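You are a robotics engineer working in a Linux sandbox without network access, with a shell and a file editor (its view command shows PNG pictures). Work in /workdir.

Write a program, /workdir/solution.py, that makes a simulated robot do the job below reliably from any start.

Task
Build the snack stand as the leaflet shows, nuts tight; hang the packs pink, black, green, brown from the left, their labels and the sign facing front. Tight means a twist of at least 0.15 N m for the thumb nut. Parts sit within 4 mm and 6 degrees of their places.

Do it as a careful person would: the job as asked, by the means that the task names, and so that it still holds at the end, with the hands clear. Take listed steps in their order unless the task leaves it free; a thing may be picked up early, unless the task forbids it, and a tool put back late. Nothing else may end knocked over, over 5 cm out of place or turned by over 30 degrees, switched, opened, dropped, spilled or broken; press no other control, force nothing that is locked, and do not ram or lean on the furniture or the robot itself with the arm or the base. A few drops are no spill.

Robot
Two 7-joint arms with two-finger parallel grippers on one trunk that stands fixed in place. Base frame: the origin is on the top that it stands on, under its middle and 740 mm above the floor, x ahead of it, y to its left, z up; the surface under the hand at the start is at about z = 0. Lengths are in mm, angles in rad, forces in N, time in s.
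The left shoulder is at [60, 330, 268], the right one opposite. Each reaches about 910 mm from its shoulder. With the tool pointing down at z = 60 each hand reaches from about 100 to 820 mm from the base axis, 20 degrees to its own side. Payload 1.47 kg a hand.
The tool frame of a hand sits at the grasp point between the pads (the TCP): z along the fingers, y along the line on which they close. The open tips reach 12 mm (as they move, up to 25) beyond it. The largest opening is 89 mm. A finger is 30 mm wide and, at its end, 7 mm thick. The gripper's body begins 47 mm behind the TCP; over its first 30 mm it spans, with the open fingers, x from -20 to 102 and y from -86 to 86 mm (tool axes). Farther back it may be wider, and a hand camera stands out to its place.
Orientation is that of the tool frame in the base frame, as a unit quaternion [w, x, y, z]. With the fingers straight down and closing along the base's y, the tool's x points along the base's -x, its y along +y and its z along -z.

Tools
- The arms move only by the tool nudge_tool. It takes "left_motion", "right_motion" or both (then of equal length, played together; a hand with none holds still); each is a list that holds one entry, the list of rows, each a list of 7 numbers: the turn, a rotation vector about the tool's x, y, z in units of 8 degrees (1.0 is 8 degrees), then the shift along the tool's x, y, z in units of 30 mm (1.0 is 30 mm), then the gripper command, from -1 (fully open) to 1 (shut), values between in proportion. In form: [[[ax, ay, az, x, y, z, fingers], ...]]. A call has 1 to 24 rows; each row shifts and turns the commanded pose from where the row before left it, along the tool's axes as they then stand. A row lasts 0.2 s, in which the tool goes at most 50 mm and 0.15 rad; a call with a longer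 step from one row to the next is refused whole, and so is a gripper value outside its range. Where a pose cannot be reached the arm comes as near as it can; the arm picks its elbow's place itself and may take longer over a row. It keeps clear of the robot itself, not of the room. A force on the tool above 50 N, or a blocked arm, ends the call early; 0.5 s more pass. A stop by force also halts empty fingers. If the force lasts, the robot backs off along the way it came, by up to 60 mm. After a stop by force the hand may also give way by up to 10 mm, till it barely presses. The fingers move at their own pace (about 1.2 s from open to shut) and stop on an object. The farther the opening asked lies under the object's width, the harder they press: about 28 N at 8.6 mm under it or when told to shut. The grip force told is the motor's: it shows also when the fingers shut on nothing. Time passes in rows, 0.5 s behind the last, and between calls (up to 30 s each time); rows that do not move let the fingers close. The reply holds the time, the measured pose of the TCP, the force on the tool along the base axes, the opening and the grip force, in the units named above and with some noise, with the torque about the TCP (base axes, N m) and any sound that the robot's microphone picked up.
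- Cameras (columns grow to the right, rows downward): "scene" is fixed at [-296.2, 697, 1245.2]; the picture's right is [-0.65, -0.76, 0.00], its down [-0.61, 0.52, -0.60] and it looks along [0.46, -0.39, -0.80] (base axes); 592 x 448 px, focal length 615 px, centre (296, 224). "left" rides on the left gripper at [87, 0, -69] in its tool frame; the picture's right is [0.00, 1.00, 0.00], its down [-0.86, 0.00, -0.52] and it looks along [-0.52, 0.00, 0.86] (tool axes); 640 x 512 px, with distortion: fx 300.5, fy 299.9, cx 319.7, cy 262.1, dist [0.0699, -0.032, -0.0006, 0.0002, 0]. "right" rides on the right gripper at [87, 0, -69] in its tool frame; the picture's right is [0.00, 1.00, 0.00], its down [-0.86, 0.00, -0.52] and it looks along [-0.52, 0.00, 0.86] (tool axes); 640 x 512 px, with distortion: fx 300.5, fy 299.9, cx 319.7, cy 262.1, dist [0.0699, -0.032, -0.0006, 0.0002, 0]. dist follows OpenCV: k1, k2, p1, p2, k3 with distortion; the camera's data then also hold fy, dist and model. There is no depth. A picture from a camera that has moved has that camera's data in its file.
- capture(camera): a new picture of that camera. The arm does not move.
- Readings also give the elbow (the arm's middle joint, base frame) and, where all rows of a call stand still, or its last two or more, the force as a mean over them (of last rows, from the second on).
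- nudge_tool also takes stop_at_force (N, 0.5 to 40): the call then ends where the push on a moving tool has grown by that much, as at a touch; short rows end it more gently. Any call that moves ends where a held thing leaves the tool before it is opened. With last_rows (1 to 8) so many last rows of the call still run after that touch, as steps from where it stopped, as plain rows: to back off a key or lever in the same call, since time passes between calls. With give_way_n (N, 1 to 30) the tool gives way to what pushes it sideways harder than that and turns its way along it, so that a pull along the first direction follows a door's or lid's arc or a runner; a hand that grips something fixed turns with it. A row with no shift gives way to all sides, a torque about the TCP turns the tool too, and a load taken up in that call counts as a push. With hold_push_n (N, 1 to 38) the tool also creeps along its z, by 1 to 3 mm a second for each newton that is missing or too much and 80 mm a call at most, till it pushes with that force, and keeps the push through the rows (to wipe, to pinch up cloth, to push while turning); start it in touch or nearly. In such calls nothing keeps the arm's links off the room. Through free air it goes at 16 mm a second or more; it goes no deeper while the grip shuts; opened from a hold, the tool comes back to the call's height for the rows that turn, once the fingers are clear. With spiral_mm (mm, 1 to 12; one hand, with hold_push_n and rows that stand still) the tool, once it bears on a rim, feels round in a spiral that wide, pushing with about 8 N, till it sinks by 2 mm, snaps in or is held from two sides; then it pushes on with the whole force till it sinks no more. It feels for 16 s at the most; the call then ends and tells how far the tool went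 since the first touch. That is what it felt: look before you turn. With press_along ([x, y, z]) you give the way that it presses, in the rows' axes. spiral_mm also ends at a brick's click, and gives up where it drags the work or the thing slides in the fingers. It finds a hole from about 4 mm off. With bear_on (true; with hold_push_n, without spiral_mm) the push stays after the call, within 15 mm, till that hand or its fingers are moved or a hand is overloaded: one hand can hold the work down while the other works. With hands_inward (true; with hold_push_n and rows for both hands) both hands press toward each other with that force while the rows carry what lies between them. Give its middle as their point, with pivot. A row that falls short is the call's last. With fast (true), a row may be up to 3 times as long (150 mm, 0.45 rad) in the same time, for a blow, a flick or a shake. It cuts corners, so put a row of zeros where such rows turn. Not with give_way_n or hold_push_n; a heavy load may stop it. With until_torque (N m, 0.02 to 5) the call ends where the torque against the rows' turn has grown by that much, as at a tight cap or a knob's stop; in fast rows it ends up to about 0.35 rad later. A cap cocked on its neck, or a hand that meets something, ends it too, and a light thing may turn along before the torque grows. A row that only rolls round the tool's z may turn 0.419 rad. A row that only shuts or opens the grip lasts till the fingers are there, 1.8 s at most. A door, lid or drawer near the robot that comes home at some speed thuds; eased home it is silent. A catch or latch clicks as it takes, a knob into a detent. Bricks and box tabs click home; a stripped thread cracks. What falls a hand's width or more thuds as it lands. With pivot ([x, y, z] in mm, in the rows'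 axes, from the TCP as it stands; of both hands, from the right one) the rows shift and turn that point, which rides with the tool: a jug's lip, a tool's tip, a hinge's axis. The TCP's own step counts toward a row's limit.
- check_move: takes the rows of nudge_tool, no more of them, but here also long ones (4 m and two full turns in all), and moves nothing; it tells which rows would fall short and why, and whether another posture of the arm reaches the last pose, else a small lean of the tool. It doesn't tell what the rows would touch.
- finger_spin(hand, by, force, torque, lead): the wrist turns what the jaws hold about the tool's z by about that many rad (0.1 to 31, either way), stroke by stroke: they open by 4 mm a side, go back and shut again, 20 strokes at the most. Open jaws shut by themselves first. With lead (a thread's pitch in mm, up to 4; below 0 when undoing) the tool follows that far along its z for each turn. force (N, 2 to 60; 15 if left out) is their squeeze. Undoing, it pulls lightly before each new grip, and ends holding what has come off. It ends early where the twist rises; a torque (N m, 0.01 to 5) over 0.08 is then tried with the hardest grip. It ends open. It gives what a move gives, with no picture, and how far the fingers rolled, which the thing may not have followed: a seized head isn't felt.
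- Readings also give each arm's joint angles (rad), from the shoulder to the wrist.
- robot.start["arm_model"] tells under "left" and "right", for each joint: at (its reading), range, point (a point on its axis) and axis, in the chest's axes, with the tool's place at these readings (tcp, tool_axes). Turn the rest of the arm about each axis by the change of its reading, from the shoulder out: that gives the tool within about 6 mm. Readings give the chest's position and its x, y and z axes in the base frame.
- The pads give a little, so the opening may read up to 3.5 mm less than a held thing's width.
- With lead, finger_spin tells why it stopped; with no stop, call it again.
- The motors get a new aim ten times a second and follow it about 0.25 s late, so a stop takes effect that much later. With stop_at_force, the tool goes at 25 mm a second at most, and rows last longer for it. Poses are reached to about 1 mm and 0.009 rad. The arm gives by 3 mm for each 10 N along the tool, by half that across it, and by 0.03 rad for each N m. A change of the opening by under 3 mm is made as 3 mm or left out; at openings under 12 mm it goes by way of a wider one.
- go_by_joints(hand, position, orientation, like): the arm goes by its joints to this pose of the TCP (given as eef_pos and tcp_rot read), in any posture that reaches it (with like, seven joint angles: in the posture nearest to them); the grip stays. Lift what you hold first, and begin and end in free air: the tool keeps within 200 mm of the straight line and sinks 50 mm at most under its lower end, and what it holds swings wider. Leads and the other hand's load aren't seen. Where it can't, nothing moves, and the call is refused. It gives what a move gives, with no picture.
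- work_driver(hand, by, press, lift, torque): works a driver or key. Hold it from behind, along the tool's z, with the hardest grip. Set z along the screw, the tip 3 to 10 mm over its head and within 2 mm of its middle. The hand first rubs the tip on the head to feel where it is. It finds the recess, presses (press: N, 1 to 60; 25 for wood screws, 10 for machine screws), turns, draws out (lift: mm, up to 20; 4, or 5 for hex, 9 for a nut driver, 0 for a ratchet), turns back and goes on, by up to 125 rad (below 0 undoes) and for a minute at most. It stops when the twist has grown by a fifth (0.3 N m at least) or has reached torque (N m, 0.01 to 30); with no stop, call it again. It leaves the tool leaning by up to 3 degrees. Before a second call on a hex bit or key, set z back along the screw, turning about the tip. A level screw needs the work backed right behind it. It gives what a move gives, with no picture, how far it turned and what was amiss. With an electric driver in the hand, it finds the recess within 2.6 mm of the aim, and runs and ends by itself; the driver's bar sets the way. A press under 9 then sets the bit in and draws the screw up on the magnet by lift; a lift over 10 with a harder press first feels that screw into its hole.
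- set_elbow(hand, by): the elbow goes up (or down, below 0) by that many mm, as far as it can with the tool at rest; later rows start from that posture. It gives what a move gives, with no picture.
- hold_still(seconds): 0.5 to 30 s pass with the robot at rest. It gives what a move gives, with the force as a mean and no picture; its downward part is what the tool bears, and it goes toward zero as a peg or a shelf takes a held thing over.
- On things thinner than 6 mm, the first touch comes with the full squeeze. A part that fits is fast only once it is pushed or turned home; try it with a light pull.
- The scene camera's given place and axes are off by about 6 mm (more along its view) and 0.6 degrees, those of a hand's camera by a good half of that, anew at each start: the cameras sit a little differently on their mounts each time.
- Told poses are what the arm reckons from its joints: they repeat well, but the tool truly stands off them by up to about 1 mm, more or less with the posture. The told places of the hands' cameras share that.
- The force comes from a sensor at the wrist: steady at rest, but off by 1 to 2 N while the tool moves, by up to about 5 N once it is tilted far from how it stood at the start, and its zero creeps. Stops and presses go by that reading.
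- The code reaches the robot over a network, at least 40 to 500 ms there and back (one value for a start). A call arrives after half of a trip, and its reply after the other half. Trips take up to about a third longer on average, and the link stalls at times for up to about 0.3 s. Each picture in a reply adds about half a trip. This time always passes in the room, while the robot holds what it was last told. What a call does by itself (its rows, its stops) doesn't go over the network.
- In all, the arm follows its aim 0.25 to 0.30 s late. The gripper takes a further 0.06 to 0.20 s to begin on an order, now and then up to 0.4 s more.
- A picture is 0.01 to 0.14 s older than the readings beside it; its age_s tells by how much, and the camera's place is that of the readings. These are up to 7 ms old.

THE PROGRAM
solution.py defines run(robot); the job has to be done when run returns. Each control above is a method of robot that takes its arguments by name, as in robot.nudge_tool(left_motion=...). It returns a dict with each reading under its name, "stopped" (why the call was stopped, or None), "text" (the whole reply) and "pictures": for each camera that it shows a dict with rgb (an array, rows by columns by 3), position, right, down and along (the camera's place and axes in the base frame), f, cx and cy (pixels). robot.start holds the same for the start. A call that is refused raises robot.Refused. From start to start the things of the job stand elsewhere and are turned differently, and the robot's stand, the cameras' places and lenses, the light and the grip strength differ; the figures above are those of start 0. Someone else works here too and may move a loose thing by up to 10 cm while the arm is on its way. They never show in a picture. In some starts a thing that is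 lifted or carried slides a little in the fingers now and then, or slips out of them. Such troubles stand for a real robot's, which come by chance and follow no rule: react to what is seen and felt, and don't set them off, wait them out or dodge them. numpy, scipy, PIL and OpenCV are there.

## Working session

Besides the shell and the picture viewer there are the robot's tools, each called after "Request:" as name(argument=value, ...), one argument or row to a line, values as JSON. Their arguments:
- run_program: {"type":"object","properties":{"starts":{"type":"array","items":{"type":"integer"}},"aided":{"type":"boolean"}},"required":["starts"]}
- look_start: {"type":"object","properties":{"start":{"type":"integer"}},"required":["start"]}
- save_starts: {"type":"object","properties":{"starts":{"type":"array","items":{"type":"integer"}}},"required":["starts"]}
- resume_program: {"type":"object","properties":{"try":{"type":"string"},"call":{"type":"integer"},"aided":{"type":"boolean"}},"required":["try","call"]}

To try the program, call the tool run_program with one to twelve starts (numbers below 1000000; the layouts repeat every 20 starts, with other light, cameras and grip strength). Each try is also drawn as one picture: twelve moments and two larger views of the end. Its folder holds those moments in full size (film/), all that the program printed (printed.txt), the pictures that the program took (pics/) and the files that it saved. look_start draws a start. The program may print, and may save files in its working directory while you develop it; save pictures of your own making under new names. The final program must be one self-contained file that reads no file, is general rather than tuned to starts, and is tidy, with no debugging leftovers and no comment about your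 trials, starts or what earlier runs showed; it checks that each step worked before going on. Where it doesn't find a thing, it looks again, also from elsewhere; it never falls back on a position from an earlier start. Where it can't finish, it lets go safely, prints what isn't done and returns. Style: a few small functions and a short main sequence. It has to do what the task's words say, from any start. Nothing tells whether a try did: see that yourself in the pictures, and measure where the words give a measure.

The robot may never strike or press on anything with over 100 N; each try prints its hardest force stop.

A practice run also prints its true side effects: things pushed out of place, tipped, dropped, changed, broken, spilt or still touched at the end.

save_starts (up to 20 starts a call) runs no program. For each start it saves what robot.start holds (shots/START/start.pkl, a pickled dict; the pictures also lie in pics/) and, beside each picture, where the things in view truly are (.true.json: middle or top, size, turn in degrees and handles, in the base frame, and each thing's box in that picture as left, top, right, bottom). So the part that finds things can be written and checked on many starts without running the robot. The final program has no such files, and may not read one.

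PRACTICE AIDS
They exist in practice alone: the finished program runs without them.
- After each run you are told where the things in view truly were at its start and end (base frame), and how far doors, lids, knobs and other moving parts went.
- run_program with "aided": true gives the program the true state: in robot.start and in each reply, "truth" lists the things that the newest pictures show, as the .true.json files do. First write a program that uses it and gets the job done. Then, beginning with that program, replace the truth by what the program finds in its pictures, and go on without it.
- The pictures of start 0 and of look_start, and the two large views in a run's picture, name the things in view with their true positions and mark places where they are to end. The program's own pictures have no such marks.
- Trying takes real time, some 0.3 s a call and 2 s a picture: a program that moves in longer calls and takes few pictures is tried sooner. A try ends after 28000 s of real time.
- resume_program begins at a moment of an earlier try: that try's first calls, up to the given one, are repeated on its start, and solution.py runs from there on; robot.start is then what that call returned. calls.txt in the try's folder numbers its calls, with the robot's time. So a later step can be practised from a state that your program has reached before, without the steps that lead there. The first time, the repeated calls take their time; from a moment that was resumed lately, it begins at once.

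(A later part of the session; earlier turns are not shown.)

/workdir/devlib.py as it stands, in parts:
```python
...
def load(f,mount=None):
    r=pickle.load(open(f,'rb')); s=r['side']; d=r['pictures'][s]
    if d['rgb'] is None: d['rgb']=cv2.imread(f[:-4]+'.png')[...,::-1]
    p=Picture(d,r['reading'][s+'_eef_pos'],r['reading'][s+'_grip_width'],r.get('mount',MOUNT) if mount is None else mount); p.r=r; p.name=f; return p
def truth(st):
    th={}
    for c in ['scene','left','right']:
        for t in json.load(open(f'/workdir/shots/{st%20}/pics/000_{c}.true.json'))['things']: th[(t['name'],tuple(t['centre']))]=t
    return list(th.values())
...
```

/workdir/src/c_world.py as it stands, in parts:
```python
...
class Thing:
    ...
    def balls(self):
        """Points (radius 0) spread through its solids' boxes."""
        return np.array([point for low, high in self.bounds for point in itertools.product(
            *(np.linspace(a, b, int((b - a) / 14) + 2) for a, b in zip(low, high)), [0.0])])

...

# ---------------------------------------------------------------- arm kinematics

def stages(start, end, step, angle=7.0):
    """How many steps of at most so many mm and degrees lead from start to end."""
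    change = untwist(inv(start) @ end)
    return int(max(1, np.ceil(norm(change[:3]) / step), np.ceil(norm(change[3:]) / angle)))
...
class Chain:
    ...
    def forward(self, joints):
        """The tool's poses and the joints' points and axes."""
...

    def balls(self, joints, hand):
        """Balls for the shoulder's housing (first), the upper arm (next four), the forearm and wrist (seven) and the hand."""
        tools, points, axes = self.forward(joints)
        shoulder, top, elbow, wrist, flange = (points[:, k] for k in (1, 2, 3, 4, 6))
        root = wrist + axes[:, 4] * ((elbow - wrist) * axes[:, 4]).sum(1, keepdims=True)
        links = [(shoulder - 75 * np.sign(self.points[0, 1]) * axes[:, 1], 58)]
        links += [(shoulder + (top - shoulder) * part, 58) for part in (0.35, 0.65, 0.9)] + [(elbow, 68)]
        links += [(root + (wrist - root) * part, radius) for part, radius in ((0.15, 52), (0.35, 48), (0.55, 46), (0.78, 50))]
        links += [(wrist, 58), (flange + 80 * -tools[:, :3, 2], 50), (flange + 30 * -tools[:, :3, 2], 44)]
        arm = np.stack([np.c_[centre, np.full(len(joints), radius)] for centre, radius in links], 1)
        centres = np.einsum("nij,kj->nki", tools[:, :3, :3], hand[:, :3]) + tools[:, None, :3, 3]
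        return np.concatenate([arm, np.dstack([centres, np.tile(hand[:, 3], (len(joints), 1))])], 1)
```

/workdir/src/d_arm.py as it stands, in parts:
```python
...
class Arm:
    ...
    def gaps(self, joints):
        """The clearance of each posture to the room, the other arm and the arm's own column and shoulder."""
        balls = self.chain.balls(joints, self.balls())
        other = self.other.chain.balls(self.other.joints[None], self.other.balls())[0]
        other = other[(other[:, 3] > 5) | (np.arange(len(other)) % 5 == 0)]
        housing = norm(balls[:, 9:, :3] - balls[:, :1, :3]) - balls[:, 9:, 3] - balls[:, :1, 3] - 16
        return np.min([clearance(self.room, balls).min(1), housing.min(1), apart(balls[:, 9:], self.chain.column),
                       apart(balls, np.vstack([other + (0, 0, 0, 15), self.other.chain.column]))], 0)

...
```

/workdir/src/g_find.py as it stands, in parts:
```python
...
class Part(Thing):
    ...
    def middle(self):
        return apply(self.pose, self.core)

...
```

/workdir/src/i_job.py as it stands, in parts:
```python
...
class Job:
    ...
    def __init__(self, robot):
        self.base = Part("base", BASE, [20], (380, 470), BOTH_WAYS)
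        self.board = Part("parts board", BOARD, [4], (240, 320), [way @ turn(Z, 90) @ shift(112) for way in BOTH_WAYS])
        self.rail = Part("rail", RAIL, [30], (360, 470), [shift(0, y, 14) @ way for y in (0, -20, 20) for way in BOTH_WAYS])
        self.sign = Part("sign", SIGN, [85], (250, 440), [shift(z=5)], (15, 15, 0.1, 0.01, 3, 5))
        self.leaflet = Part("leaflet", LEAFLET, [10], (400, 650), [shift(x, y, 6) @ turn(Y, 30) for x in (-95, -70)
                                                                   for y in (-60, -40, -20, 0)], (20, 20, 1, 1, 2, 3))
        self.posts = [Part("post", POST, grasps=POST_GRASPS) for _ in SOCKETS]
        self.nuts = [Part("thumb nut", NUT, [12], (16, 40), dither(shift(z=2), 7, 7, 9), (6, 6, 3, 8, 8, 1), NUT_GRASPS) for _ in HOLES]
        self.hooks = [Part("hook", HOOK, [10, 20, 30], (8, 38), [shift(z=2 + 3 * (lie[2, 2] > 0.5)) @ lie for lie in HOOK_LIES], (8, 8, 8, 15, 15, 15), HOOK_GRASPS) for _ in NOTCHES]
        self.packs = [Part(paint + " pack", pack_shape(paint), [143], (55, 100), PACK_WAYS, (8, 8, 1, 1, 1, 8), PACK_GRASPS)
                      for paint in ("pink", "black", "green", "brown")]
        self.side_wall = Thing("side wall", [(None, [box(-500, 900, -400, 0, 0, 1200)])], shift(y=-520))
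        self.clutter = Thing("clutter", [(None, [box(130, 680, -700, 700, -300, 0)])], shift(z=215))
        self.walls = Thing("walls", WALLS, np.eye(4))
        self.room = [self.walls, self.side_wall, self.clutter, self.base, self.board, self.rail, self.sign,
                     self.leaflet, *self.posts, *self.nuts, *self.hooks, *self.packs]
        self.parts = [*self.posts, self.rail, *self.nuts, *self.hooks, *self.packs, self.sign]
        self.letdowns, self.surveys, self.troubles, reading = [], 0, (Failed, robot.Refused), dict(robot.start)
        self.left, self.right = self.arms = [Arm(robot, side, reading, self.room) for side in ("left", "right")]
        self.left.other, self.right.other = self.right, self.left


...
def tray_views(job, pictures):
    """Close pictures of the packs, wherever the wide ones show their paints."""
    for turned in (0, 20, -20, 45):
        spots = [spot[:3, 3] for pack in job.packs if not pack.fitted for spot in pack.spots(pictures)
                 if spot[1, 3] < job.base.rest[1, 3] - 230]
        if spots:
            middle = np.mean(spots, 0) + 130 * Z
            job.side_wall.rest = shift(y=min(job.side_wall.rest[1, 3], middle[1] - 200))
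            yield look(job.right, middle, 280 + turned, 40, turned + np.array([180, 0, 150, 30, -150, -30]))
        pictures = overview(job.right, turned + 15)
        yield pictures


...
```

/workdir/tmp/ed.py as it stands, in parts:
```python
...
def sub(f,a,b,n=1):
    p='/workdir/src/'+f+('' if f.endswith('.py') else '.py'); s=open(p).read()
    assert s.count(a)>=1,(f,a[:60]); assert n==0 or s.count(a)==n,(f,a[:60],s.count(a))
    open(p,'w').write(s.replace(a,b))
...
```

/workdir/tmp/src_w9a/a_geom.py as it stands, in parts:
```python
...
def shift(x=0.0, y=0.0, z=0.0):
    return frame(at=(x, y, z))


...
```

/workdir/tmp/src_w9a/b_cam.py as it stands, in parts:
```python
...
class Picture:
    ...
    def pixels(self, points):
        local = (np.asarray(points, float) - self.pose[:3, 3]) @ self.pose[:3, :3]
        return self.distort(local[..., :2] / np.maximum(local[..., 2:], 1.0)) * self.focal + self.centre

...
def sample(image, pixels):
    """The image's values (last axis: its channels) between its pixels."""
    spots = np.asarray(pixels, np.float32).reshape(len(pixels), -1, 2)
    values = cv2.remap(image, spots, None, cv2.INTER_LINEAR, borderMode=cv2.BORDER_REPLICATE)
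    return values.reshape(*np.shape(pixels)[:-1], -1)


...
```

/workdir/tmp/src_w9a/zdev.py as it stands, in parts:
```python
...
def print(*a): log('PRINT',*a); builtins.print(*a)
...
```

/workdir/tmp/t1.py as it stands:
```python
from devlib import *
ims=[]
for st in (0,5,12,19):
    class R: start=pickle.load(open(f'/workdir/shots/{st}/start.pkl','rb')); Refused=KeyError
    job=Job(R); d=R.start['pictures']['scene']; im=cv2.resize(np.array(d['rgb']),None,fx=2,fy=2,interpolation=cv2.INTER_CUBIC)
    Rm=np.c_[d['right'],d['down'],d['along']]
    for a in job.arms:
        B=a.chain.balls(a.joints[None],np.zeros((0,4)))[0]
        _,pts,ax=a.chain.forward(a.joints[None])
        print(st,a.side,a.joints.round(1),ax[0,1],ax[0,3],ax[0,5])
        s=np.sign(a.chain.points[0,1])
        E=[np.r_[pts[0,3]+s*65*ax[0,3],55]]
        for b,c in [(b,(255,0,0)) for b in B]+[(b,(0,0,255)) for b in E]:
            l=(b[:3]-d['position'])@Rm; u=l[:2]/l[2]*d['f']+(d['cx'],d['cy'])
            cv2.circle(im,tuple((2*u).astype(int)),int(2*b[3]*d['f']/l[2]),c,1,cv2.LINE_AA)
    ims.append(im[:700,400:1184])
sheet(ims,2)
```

View /workdir/tmp/a.png

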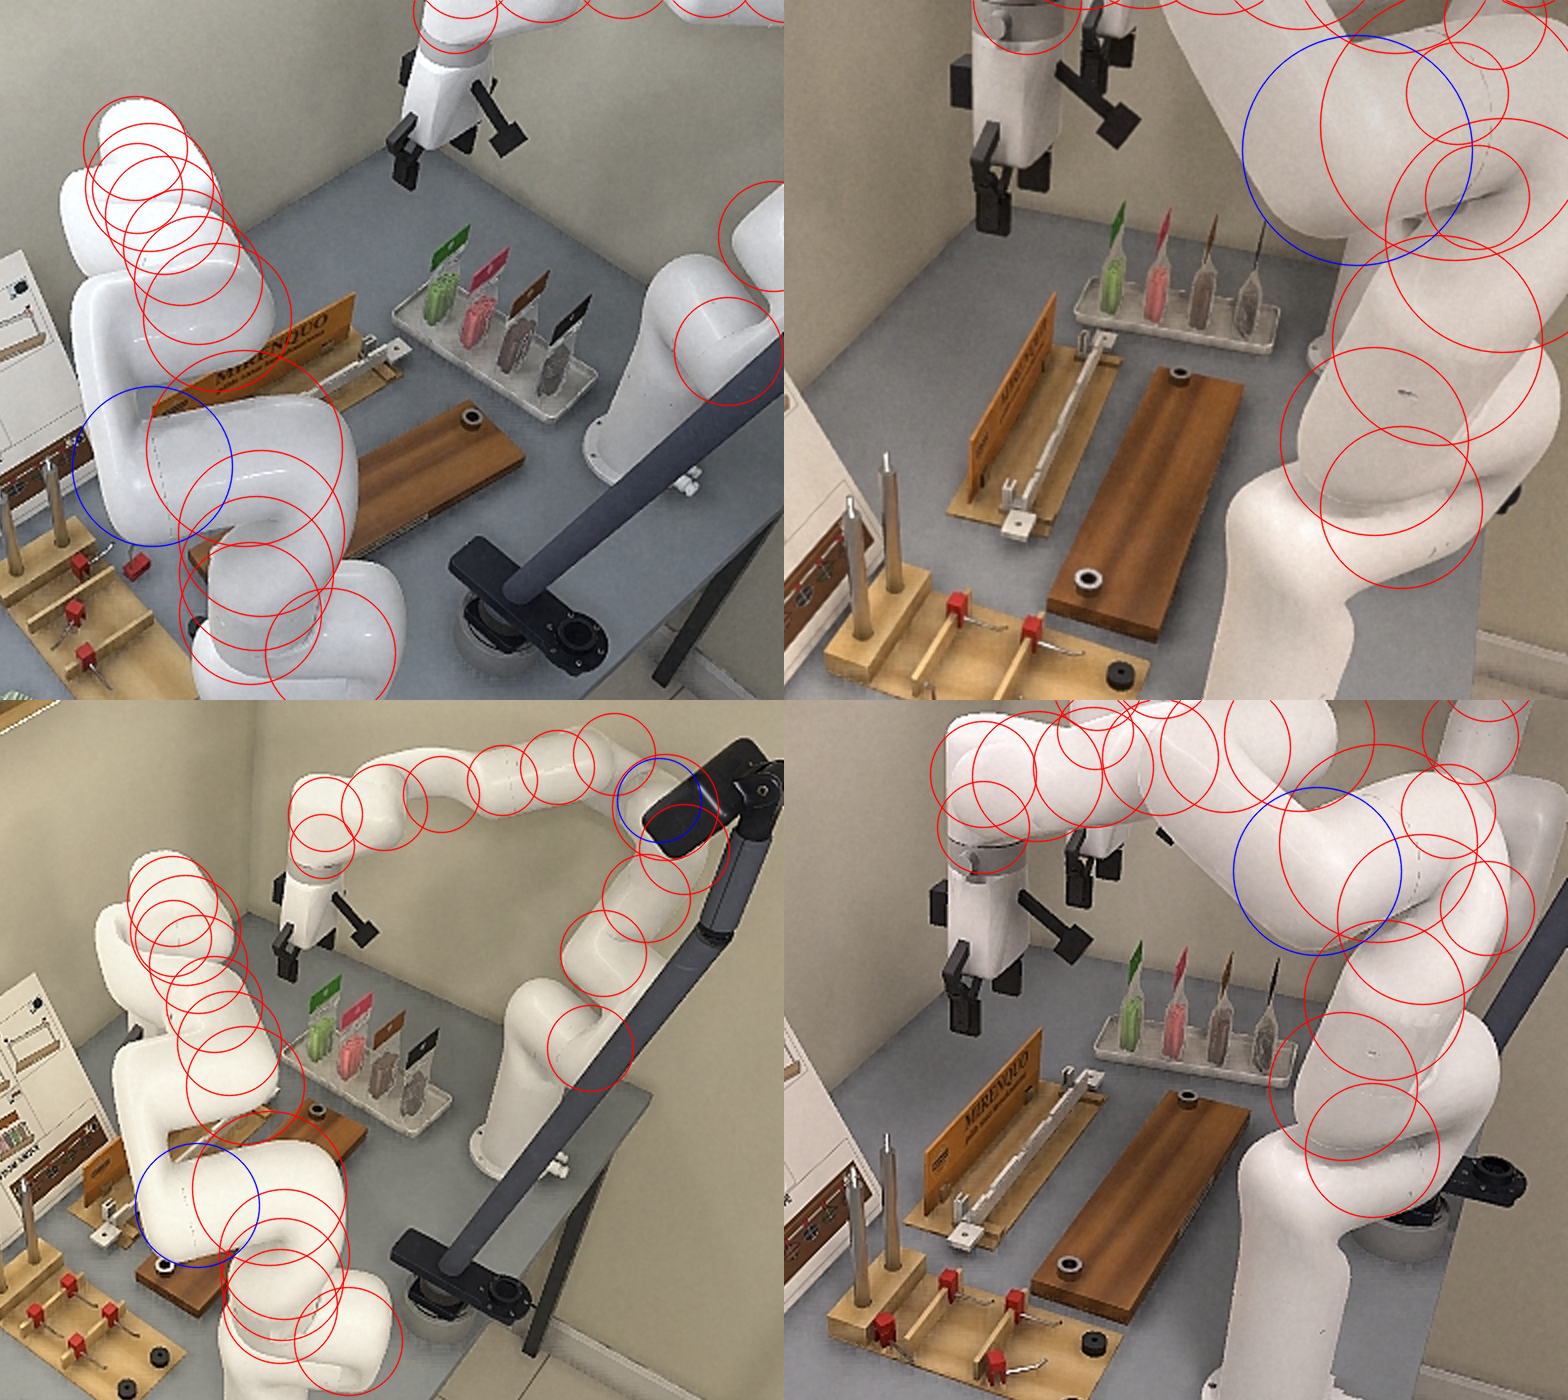

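```bash
cd /workdir && cp -r src tmp/src_w10a && cat tmp/ed.py && cat > tmp/e1.py <<'E'
from ed import *
f='src/c_world.py'
s=open(f).read()
a=s.index('    def balls(self, joints, hand):')
s=s[:a]+'''    def balls(self, joints, hand):
        """Balls for the shoulder's housing (first), the links, the wrist (from WRIST on) and the hand."""
        tools, points, axes = self.forward(joints)
        shoulder, top, elbow, wrist, flange = (points[:, k] for k in (1, 2, 3, 4, 6))
        root = wrist + axes[:, 4] * ((elbow - wrist) * axes[:, 4]).sum(1, keepdims=True)
        outward = np.sign(self.points[0, 1]) * axes
        links = [(shoulder - 75 * outward[:, 1], 58)]
        links += [(shoulder + (top - shoulder) * part, 58) for part in (0.35, 0.65, 0.9)]
        links += [(elbow, 68), (elbow + 65 * outward[:, 3], 56), ((elbow + root) / 2 + (wrist - root) * 0.17 + 88 * outward[:, 3], 42)]
        links += [(root + (wrist - root) * part + aside * outward[:, joint], radius) for part, joint, aside, radius in (
            (0.32, 3, 72, 48), (0.35, 3, 0, 50), (0.55, 3, 0, 46), (0.76, 5, 35, 44), (0.97, 5, 52, 42))]
        links += [(wrist, 58), (flange - 80 * tools[:, :3, 2], 50), (flange - 30 * tools[:, :3, 2], 44)]
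        arm = np.stack([np.c_[centre, np.full(len(joints), radius)] for centre, radius in links], 1)
        centres = np.einsum("nij,kj->nki", tools[:, :3, :3], hand[:, :3]) + tools[:, None, :3, 3]
        return np.concatenate([arm, np.dstack([centres, np.tile(hand[:, 3], (len(joints), 1))])], 1)
'''
s=s.replace('''# ---------------------------------------------------------------- arm kinematics
''','''# ---------------------------------------------------------------- arm kinematics

WRIST = 12

''')
open(f,'w').write(s)
f='src/d_arm.py'
s=open(f).read().replace('balls[:, 9:','balls[:, WRIST:'); open(f,'w').write(s)
E
cd /workdir && PYTHONPATH=tmp python tmp/e1.py && sed -i 's/E=\[np.r_.*/E=[]/; s/for st in (0,5,12,19)/for st in (0,3,12,7)/' tmp/t1.py && ./py tmp/t1.py >/dev/null
```

```text
import sys
def sub(f,a,b,n=1):
    p='/workdir/src/'+f+('' if f.endswith('.py') else '.py'); s=open(p).read()
    assert s.count(a)>=1,(f,a[:60]); assert n==0 or s.count(a)==n,(f,a[:60],s.count(a))
    open(p,'w').write(s.replace(a,b))
def between(f,start,end,b):
    p='/workdir/src/'+f+('' if f.endswith('.py') else '.py'); s=open(p).read(); i=s.index(start); j=s.index(end,i) if end else len(s)
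    open(p,'w').write(s[:i]+b+s[j:])
```

View /workdir/tmp/a.png

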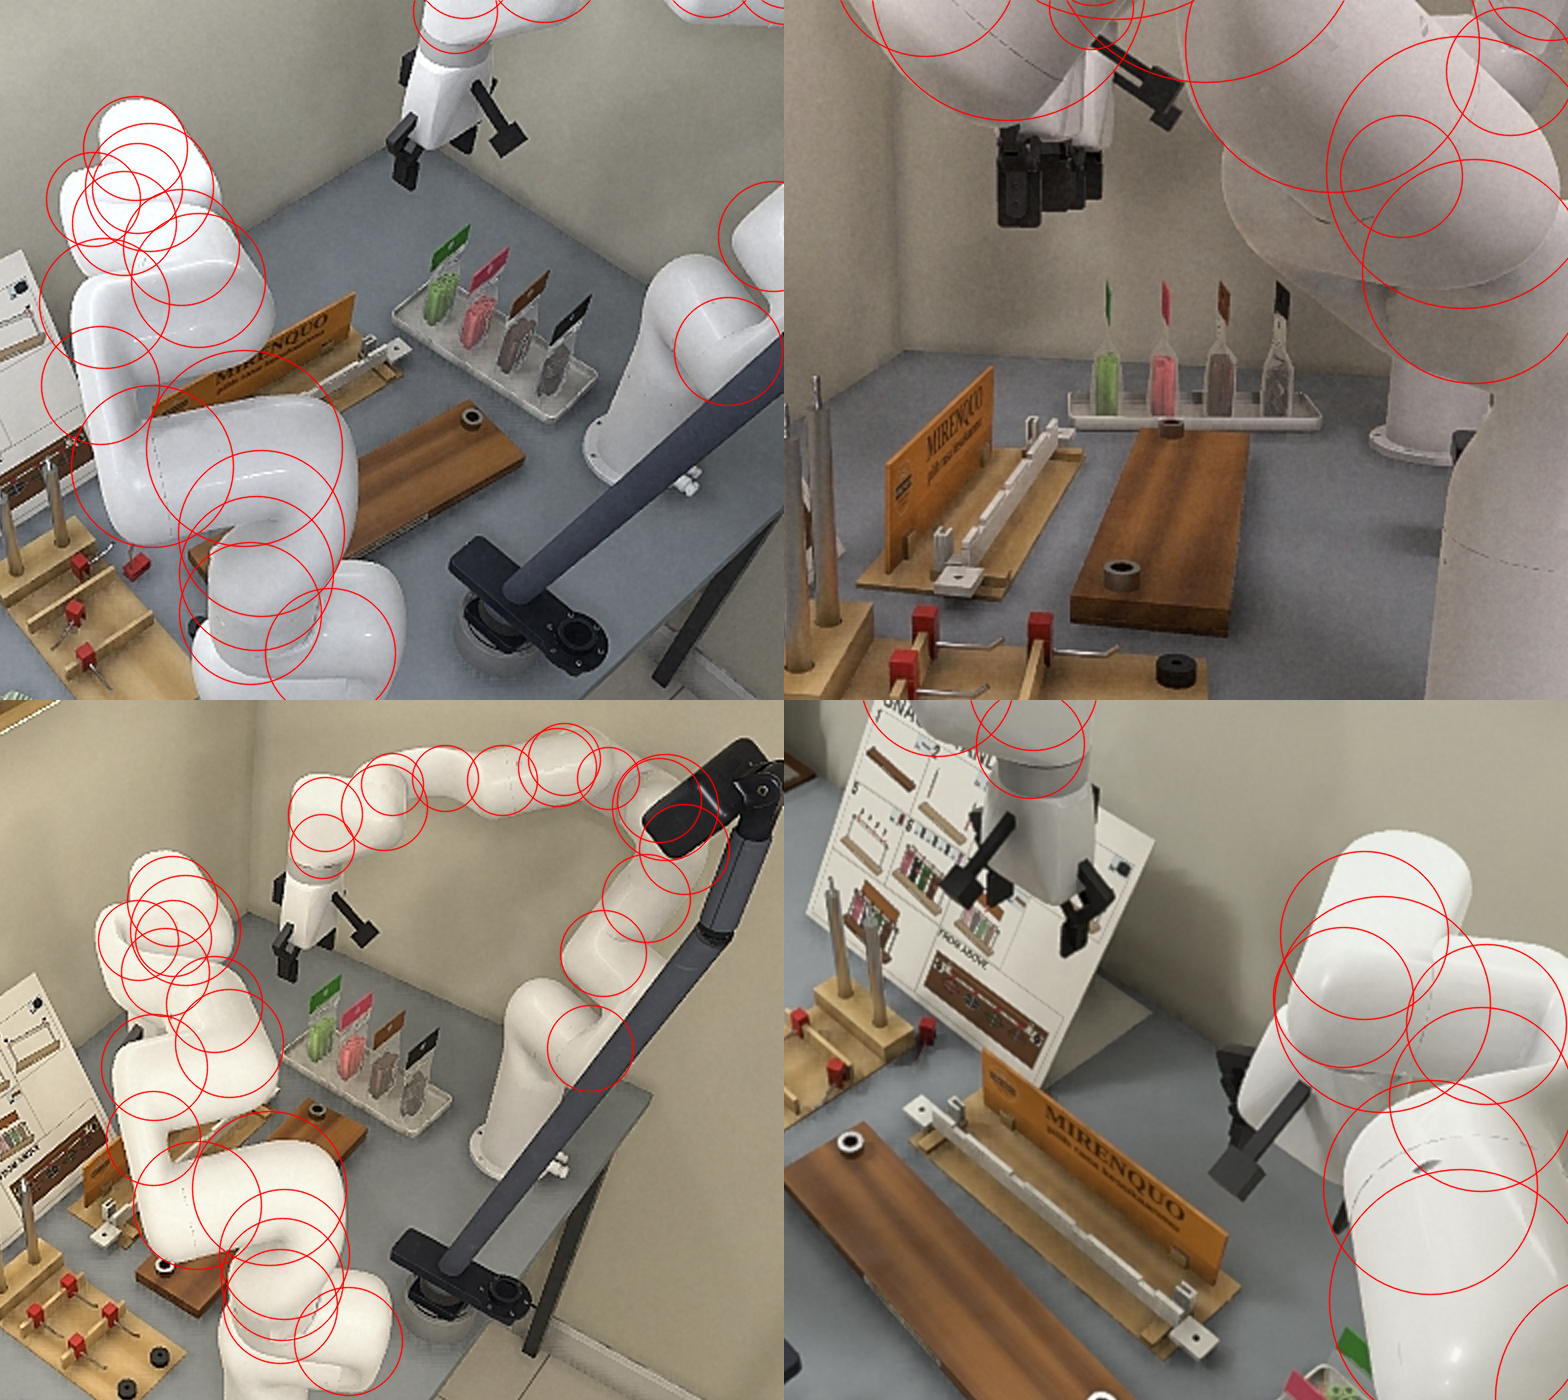

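```bash
cd /workdir && sed -i 's/(0.32, 3, 72, 48), (0.35, 3, 0, 50)/(0.32, 3, 72, 48), (0.31, 3, 0, 52)/' src/c_world.py && cat > tmp/t1.py <<'E'
from devlib import *
runs={}
for d in sorted(glob.glob('runs/03[234]_start*')):
    st=int(d.split('start')[1]); runs[st%20]=d
ys=np.arange(-480.,-800,-2)
G=np.dstack(np.meshgrid(np.arange(200.,400,4),ys,indexing='ij')); G=np.dstack([G,np.zeros(G.shape[:2])])
for l in sorted(runs):
    fs=sorted(glob.glob(runs[l]+'/0[0-3]?r.pkl'))[:3]
    out=[]
    for f in fs[1:]:
        p=load(f)
        im=np.median(sample(p.even,p.pixels(G)),0); c=im[:,0]/im[:,2]; d=c[4:]-c[:-4]
        T=truth(l); tr=[t for t in T if 'pack' in t['name']]; ty=np.mean([t['centre'][1] for t in tr]) if tr else np.nan
        d[ys[2:-2]>ty-150]=0
        out.append(ys[2:-2][d.argmax()])
    print(l,out,round(ty),round(out[0]-ty),len(tr))
E
./py tmp/t1.py; cat dry.py dryall
```

```text
0 [np.float64(-594.0), np.float64(-594.0)] -327 -267 4
1 [np.float64(-632.0), np.float64(-644.0)] -391 -241 4
2 [np.float64(-740.0), np.float64(-704.0)] -497 -243 4
3 [np.float64(-636.0), np.float64(-630.0)] -379 -257 4
4 [np.float64(-636.0), np.float64(-640.0)] -386 -250 4
5 [np.float64(-582.0), np.float64(-588.0)] -340 -242 4
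6 [np.float64(-584.0), np.float64(-586.0)] -346 -238 4
7 [np.float64(-588.0), np.float64(-584.0)] -348 -240 4
8 [np.float64(-684.0), np.float64(-690.0)] -436 -248 4
9 [np.float64(-586.0), np.float64(-588.0)] -358 -228 4
10 [np.float64(-582.0), np.float64(-584.0)] -361 -221 4
11 [np.float64(-634.0), np.float64(-636.0)] -390 -244 4
12 [np.float64(-584.0), np.float64(-588.0)] -325 -259 4
13 [np.float64(-576.0), np.float64(-576.0)] -338 -238 4
14 [np.float64(-642.0), np.float64(-638.0)] -411 -231 4
15 [np.float64(-584.0), np.float64(-584.0)] -334 -250 4
16 [np.float64(-696.0), np.float64(-690.0)] -445 -251 4
17 [np.float64(-638.0), np.float64(-648.0)] -391 -247 4
18 [np.float64(-696.0), np.float64(-694.0)] -467 -229 3
19 [np.float64(-538.0), np.float64(-546.0)] -293 -245 4
# kinematic dry run with stubbed vision: ./py dry.py steps starts...   (steps like 0,1,2 or all)
import sys,devlib as D
from devlib import *
class Refused(Exception): pass
class Fake:
    Refused=Refused
    def __init__(s,job): s.job=job; s.r=job.left.reading; s.r['stopped']=None; s.worst=(99,''); s.n=0; s.slack=9
    def put(s,a,q):
        T=a.chain.forward(np.array(q)[None])[0][0]; x,y,z,w=Rotation.from_matrix(T[:3,:3]).as_quat(); h=a.side
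        s.r.update({h+'_eef_pos':T[:3,3].tolist(),h+'_tcp_rot':[w,x,y,z],h+'_joint angles':list(q)}); return {}
    def go_by_joints(s,hand,position,orientation,like): s.n+=1; return s.put(getattr(s.job,hand),like)
    def nudge_tool(s,**k):
        arms=[a for a in s.job.arms if a.side+'_motion' in k]; T={a:a.aim for a in arms}
        for i in range(len(k[arms[0].side+'_motion'][0])):
            for a in arms:
                r=k[a.side+'_motion'][0][i]; assert norm(r[3:6])*30<50 and norm(r[:3])*8<(24 if abs(r[2])>0.99*norm(r[:3]) else 8.6),r
                T[a]=T[a]@twist(np.r_[np.array(r[3:6])*30,np.array(r[:3])*8]); q,ok=a.chain.solve(T[a],a.joints[None]); s.put(a,q[0])
                s.slack=min(s.slack,a.chain.slack(q[0]) if ok[0] else -9)
                s.r[a.side+'_grip_width']=max((1-r[6])/2*89,s.W)
        for a in arms:
            b=a.chain.balls(a.joints[None],hand_balls(a.width))[0]; o=a.other.chain.balls(a.other.joints[None],hand_balls(a.other.width))[0]
            g=(cdist(b[:,:3],o[:,:3])-b[:,3:]-o[:,3]).min(); s.worst=min(s.worst,(round(g),'other arm'))
            for t in s.job.room:
                if t.rest is not None and not t.grips and t is not s.part and t.name!='clutter': s.worst=min(s.worst,(round(clearance([t],b).min()),t.name))
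        return {}
Arm.capture=lambda s:None
Part.check=lambda *a,**k:None
Part.spot=lambda *a,**k:True
def round_up(job,pictures,near=None,reach=0):
    for kind in (job.nuts,job.hooks):
        loose=[p for p in kind if not p.fitted]; R=[p.rest for p in loose if p.rest is not None]
        R.sort(key=lambda r:sum(norm(apply(r,kind[0].core)-l)<15 for l in job.letdowns))
        for p,r in zip(loose,R+[None]*4): p.rest=r; p.score=0 if r is None else 0.8 if near is not None and norm(p.middle-near)<75 else 0.5
D.round_up=round_up
_choose=D.choose
def choose(*a):
    r=_choose(*a); F.how+='' if r[1] else f's{r[2]}'; return r
D.choose=choose
D.fit=lambda thing,prior,*a,**k:(prior,1)
D.regard=lambda arm,part,pictures=None:[None]
D.feel_height=lambda *a:None
_take=D.take
def take(part,grasps,width,*a): F.W=width; F.g=[part.pose@g for g in grasps.values()][0]; _take(part,grasps,width,*a)
D.take=take
_lower=D.lower
def lower(part,goal,force):
    if 'pack' in part.name: return 7
    _lower(part,goal,0); return 0
D.lower=lower
_look=D.look
def look(*a,**k):
    r=_look(*a,**k); F.views.append(len(r)); return r
D.look=look
def tighten(job,nut,hole): pass
D.tighten=tighten
LAST=[]
_travel=Arm.travel
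def travel(s,pose,then=(),**k): LAST[:]=[s,pose,then]; return _travel(s,pose,then,**k)
Arm.travel=travel
def near(a,q):
    b=a.chain.balls(q[None],a.balls())[0]
    return [(t.name,round(clearance([t],b).min())) for t in a.room if t.rest is not None and not t.grips and clearance([t],b).min()<20]
def why(a,pose,then):
    q=a.chain.postures(pose); c=a.choices(pose,then)
    return f"\n    from {a.pose[:3,3].round()} {a.joints} gap {a.gaps(a.joints[None]).round()} {near(a,a.joints)} raised {len(a.raised(a.joints))}\n    to {pose[:3,3].round()} z{pose[:3,2]} postures {len(q)} plain {len(a.choices(pose))} choices {len(c)} "+(f"{c[0]} {near(a,c[0])} raised {len(a.raised(c[0]))}" if len(c) else f"{a.gaps(q).round() if len(q) else ''}")
want=range(16) if sys.argv[1]=='all' else eval('['+sys.argv[1]+']')
for st in map(int,sys.argv[2:]):
    job=layout(st,np.random.default_rng(1)); F=Fake(job); F.W=0; t0=time.time(); out=[]
    t=[t for t in truth(st) if 'notched' in t['name']][0]; job.rail.rest=tpose(t,14)@shift(-6)
    for p,S in zip(job.posts,POST_STANDS): p.rest=job.board.rest@S
    for p in job.nuts+job.hooks:
        if p.rest is not None: settle(job,p)
    for a in job.arms: a.robot=F; F.put(a,a.joints); a.aim=a.pose
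    for k,(step,part,*args) in enumerate(D.steps(job)):
        F.part=part; F.worst=(99,''); F.slack=9; F.views=[]; F.how=''
        if k in want and part.rest is not None:
            try:
              try: step(job,part,*args)
              except Failed as e:
                if 'no room' not in str(e): raise
                F.how+='NOROOM'; round_up(job,None); step(job,part,*args)
              out.append(f"{k}:{F.how}L{np.degrees(np.arcsin(-F.g[1,2])):.0f} {F.worst[0]}{F.worst[1][:4]}"+(f" slack{F.slack:.2f}" if F.slack<0.1 else '')+(f" v{F.views}" if F.views and min(F.views)<(1 if k>10 else 2) else ''))
            except Failed as e: out.append(f"{k}:FAILED {e} {why(*LAST)}"); break
        elif step.__name__!='tighten':
            part.fitted=True
            part.rest={'set_post':lambda:job.base.rest@args[0]@shift(z=-30),'set_rail':lambda:job.base.rest@shift(22.5,0,178),'set_nut':lambda:job.rail.rest@args[0]@shift(z=8),'set_hook':lambda:job.rail.rest@args[0],'set_pack':lambda:args[0].rest@shift(-25,0,2.7),'set_sign':lambda:job.rail.rest@SLOT}[step.__name__]()
    print(st,*out,f'{time.time()-t0:.0f}s',flush=True)
    if os.environ.get('WHY') and 'FAILED' in out[-1]:
        a,pose,then=LAST; goal=a.choices(pose,then)[0]; S,E=a.raised(a.joints),a.raised(goal)
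        def tell(p,q):
            way=np.linspace(p,q,30); g=a.gaps(way); k=g.argmin(); return f"{a.is_clear(p,q,15,True)} min {g.min():.0f} at {k} {a.chain.forward(way[k][None])[0][0][:3,3].round()} {near(a,way[k])}"
        for q in S[1:]: print('  up',tell(S[0],q))
        for q in E[1:]: print('  down',tell(q,goal))
        for p in S[::2]:
            for q in E[::2]: print('  across',tell(p,q))
#!/bin/bash
cd /workdir; ./py dry.py $1 0 1 2 3 4 5 6 7 8 9 > tmp/dry_0.txt 2>&1 & ./py dry.py $1 10 11 12 13 14 15 16 17 18 19 > tmp/dry_1.txt 2>&1; wait; cat tmp/dry_0.txt tmp/dry_1.txt
```

```bash
cd /workdir && cat > tmp/e1.py <<'E'
from ed import *
sub('i_job','shift(y=-520))','shift(y=-530))')
sub('i_job','''            job.side_wall.rest = shift(y=min(job.side_wall.rest[1, 3], middle[1] - 200))
''','''            if job.packs[0].rest is None:
                job.side_wall.rest = shift(y=min(-530, middle[1] - 215))
''')
E
PYTHONPATH=tmp python tmp/e1.py && sed -i 's/shift(y=min(-520,\(.*\))-200))/shift(y=min(-530,\1)-215))/' devlib.py && grep -n side_wall devlib.py && (time ./dryall all) 2>&1 | cut -c1-420
```

```text
58:    job.side_wall.rest=shift(y=min(-530,np.mean([p.rest[1,3] for p in job.packs if p.rest is not None])-215))
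0 0:L0 14post 1:L0 8othe 2:L0 2sign 3:L-0 1wall slack0.09 4:L8 1rail slack0.05 5:L8 99 6:L8 99 7:L0 3part slack0.06 8:L6 2part 9:L9 2part slack0.08 10:s0s0L0 2part 11:L-0 2rail slack0.05 12:L-10 2rail slack0.05 13:L-0 2rail 14:L-0 2rail 15:L0 19side 51s
1 0:L-0 14post 1:L-0 31othe 2:L-0 11post 3:L8 -1rail slack0.04 4:L-0 1part slack0.07 5:L-0 99 6:L-0 99 7:L0 2part slack0.04 8:L0 2part slack0.04 9:s0s0L0 1part slack0.08 10:L0 3rail 11:L-0 2rail 12:L-5 2rail slack0.07 13:L-0 2rail 14:L-0 2rail slack0.08 15:L0 42base 37s
2 0:L-0 14post 1:L-0 42base 2:L0 2sign 3:L-0 2part 4:L-4 1part slack0.06 5:L-4 99 6:L-4 99 7:L-0 0part 8:L0 3part 9:L0 3part 10:L0 1leaf 11:L-0 2rail 12:L-0 2rail 13:L-0 2rail 14:L-0 2rail 15:L0 42base 34s
3 0:L-0 14post slack0.09 1:L-0 42base 2:L0 1sign 3:L4 1part slack0.05 4:L-0 2part slack0.04 5:L-0 99 6:L-0 99 7:L42 2wall 8:L0 3part 9:L0 2part 10:L0 2part 11:L-0 2rail 12:L-0 2rail slack0.08 13:L-0 2rail 14:L-0 2rail 15:L0 42base 23s
4 0:L0 14post 1:L0 42base 2:L0 2sign 3:L10 1part slack0.08 4:L-0 2part slack0.06 5:L-0 99 6:L-0 99 7:L-0 2part 8:s0L-0 2part 9:L13 4rail slack0.06 10:L0 3part 11:L-0 2rail 12:L-0 2rail 13:L-0 2rail 14:L-0 2rail 15:L0 42base 27s
5 0:L-0 14post 1:L-0 42base 2:L0 2sign 3:L-15 1part slack0.07 4:L8 1part slack0.07 5:L8 99 6:L8 99 7:s0L45 2part slack0.04 8:L0 3part slack0.05 9:s0L0 2part 10:s0L0 2part 11:L-0 2rail 12:L-5 2rail slack0.04 13:L-0 2rail 14:L-0 2rail 15:L0 6side 57s
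6 0:L0 14post 1:L0 42base 2:L0 2sign 3:L4 1part slack0.06 4:L8 1part slack0.04 5:L8 99 6:L8 99 7:L0 2part slack0.06 8:L0 2part slack0.06 9:L0 3part 10:L0 2part 11:L-0 2rail 12:L15 2rail slack0.07 13:L-0 2rail 14:L-0 2rail 15:L0 42base 15s
7 0:L-0 14post 1:L-0 30othe 2:L0 2sign 3:L24 2part slack0.05 4:L-24 1rail slack0.04 5:L-24 99 6:L-24 99 7:L0 3part slack0.04 8:L0 2rail slack0.07 9:L0 3part 10:L-0 2leaf 11:L-0 2rail 12:L-10 2rail slack0.04 13:L-0 2rail 14:L-0 2rail 15:L0 14side 13s
8 0:L-0 14post 1:L1 42base 2:L0 2sign 3:L-8 1part slack0.06 4:L4 1part slack0.04 5:L4 99 6:L4 99 7:L0 3part 8:L0 2part 9:L-0 4rail 10:L0 2part 11:L-0 2rail 12:L-0 2rail 13:L-0 2rail 14:L-0 2rail 15:L0 42base 23s
9 0:L0 14post 1:L0 36othe 2:L0 1sign 3:L-15 -2part slack0.09 4:L4 1part slack0.07 5:L4 99 6:L4 99 7:L15 1rail slack0.05 8:L0 2part slack0.04 9:L0 2part 10:s7L40 2part 11:L-0 2rail 12:L-20 2rail slack0.07 13:L-0 2rail 14:L-0 2rail 15:L0 42base 20s
10 0:L-0 14post 1:L-0 27othe 2:L0 1sign 3:L-0 1part slack0.09 4:L8 1part slack0.04 5:L8 99 6:L8 99 7:L0 2part slack0.04 8:L0 2part slack0.05 9:L0 2part 10:L0 2part 11:L-0 2rail slack0.08 12:L20 2rail slack0.05 13:L-0 2rail 14:L-0 2rail slack0.08 15:L0 27side 17s
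11 0:L-0 14post 1:L-0 8othe 2:L0 1sign 3:L8 -1rail slack0.06 5:L8 99 6:L8 99 7:L-15 2rail slack0.05 8:L0 3part 9:L0 2part 10:s0L0 2wall slack0.09 11:L-0 2rail 12:L-0 2rail slack0.04 13:L-0 2rail 14:L-0 2rail 15:L0 42base 32s
12 0:L0 14post 1:L0 42base 2:L0 2sign 3:L4 1part slack0.08 4:L4 1part slack0.06 5:L4 99 6:L4 99 7:L0 3part 8:L0 3part 9:L0 3part 10:L0 3part 11:L-0 2rail 12:L-10 2rail slack0.04 13:L-0 2rail 14:L-0 2rail 15:L0 17side 25s
13 0:L-0 14post 1:L-0 38othe 2:L0 1sign 3:L8 0rail slack0.08 4:L8 1part slack0.05 5:L8 99 6:L8 99 7:L0 3part slack0.04 8:L0 3part 9:L-0 2part 10:s0s0L-0 2part 11:L-0 2rail 12:L-10 2rail slack0.04 13:L-0 2rail 14:L-0 2rail 15:L0 4side 36s
14 0:L-0 14post 1:L-0 42base 2:L-0 1sign 3:L8 1part slack0.06 4:L-8 1part slack0.07 5:L-8 99 6:L-8 99 7:L1 1rail slack0.04 8:L0 4rail 9:L42 2wall 10:L0 3part 11:L-0 2rail 12:L-0 2rail slack0.04 13:L-0 1othe 14:L-0 2rail 15:L-0 40side 44s
15 0:L-0 14post 1:L-0 42base 2:L0 1sign 3:L4 1part slack0.07 4:L4 1part slack0.04 5:L4 99 6:L4 99 7:L0 2part slack0.04 8:L0 4part 9:s0s0L0 2part 10:L-0 3rail slack0.09 11:L-0 2rail 12:L-5 2rail slack0.04 13:L-0 2rail 14:L-0 2rail 15:L0 42base 33s
16 0:L-0 14post 1:L-0 42base 2:L0 2sign 3:L-0 2part slack0.07 4:L4 1part 5:L4 99 6:L4 99 7:L-0 3rail slack0.07 8:L0 2part 9:L0 2part 10:L0 2part 11:L-0 2rail 12:L-0 2rail 13:L-0 2rail 14:L-0 2rail 15:L0 42base 28s
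17 0:L0 14post 1:L0 42base 2:L-0 11post 3:L-0 1part slack0.07 4:L4 1part slack0.05 5:L4 99 6:L4 99 7:L-1 2rail 8:L0 2part 9:L0 2part 10:L0 1leaf 11:L-0 2rail 12:L-0 2rail slack0.09 13:L-0 2rail 14:L-0 2rail 15:L0 42base 22s
18 0:L0 14post 1:L-1 42base 2:L0 1sign 3:L0 2part 4:L4 1part slack0.04 5:L4 99 6:L4 99 7:L-30 1rail 8:L0 2part 9:L0 2part 10:L0 2part 11:L-0 2rail 13:L-0 2rail 14:L-0 2rail 15:L0 42base 16s
19 0:L-0 14post 1:L-0 42base 2:L0 1sign 3:L12 2part slack0.08 4:L4 1part slack0.05 5:L4 99 6:L4 99 7:L-0 3rail slack0.06 8:L0 3part 9:L5 1rail 10:L0 3part 11:L-0 2rail 12:L-0 2rail slack0.06 13:L-0 2rail 14:L-0 2rail 15:L0 7side 18s

real	5m0.835s
user	9m26.244s
sys	0m0.890s
```

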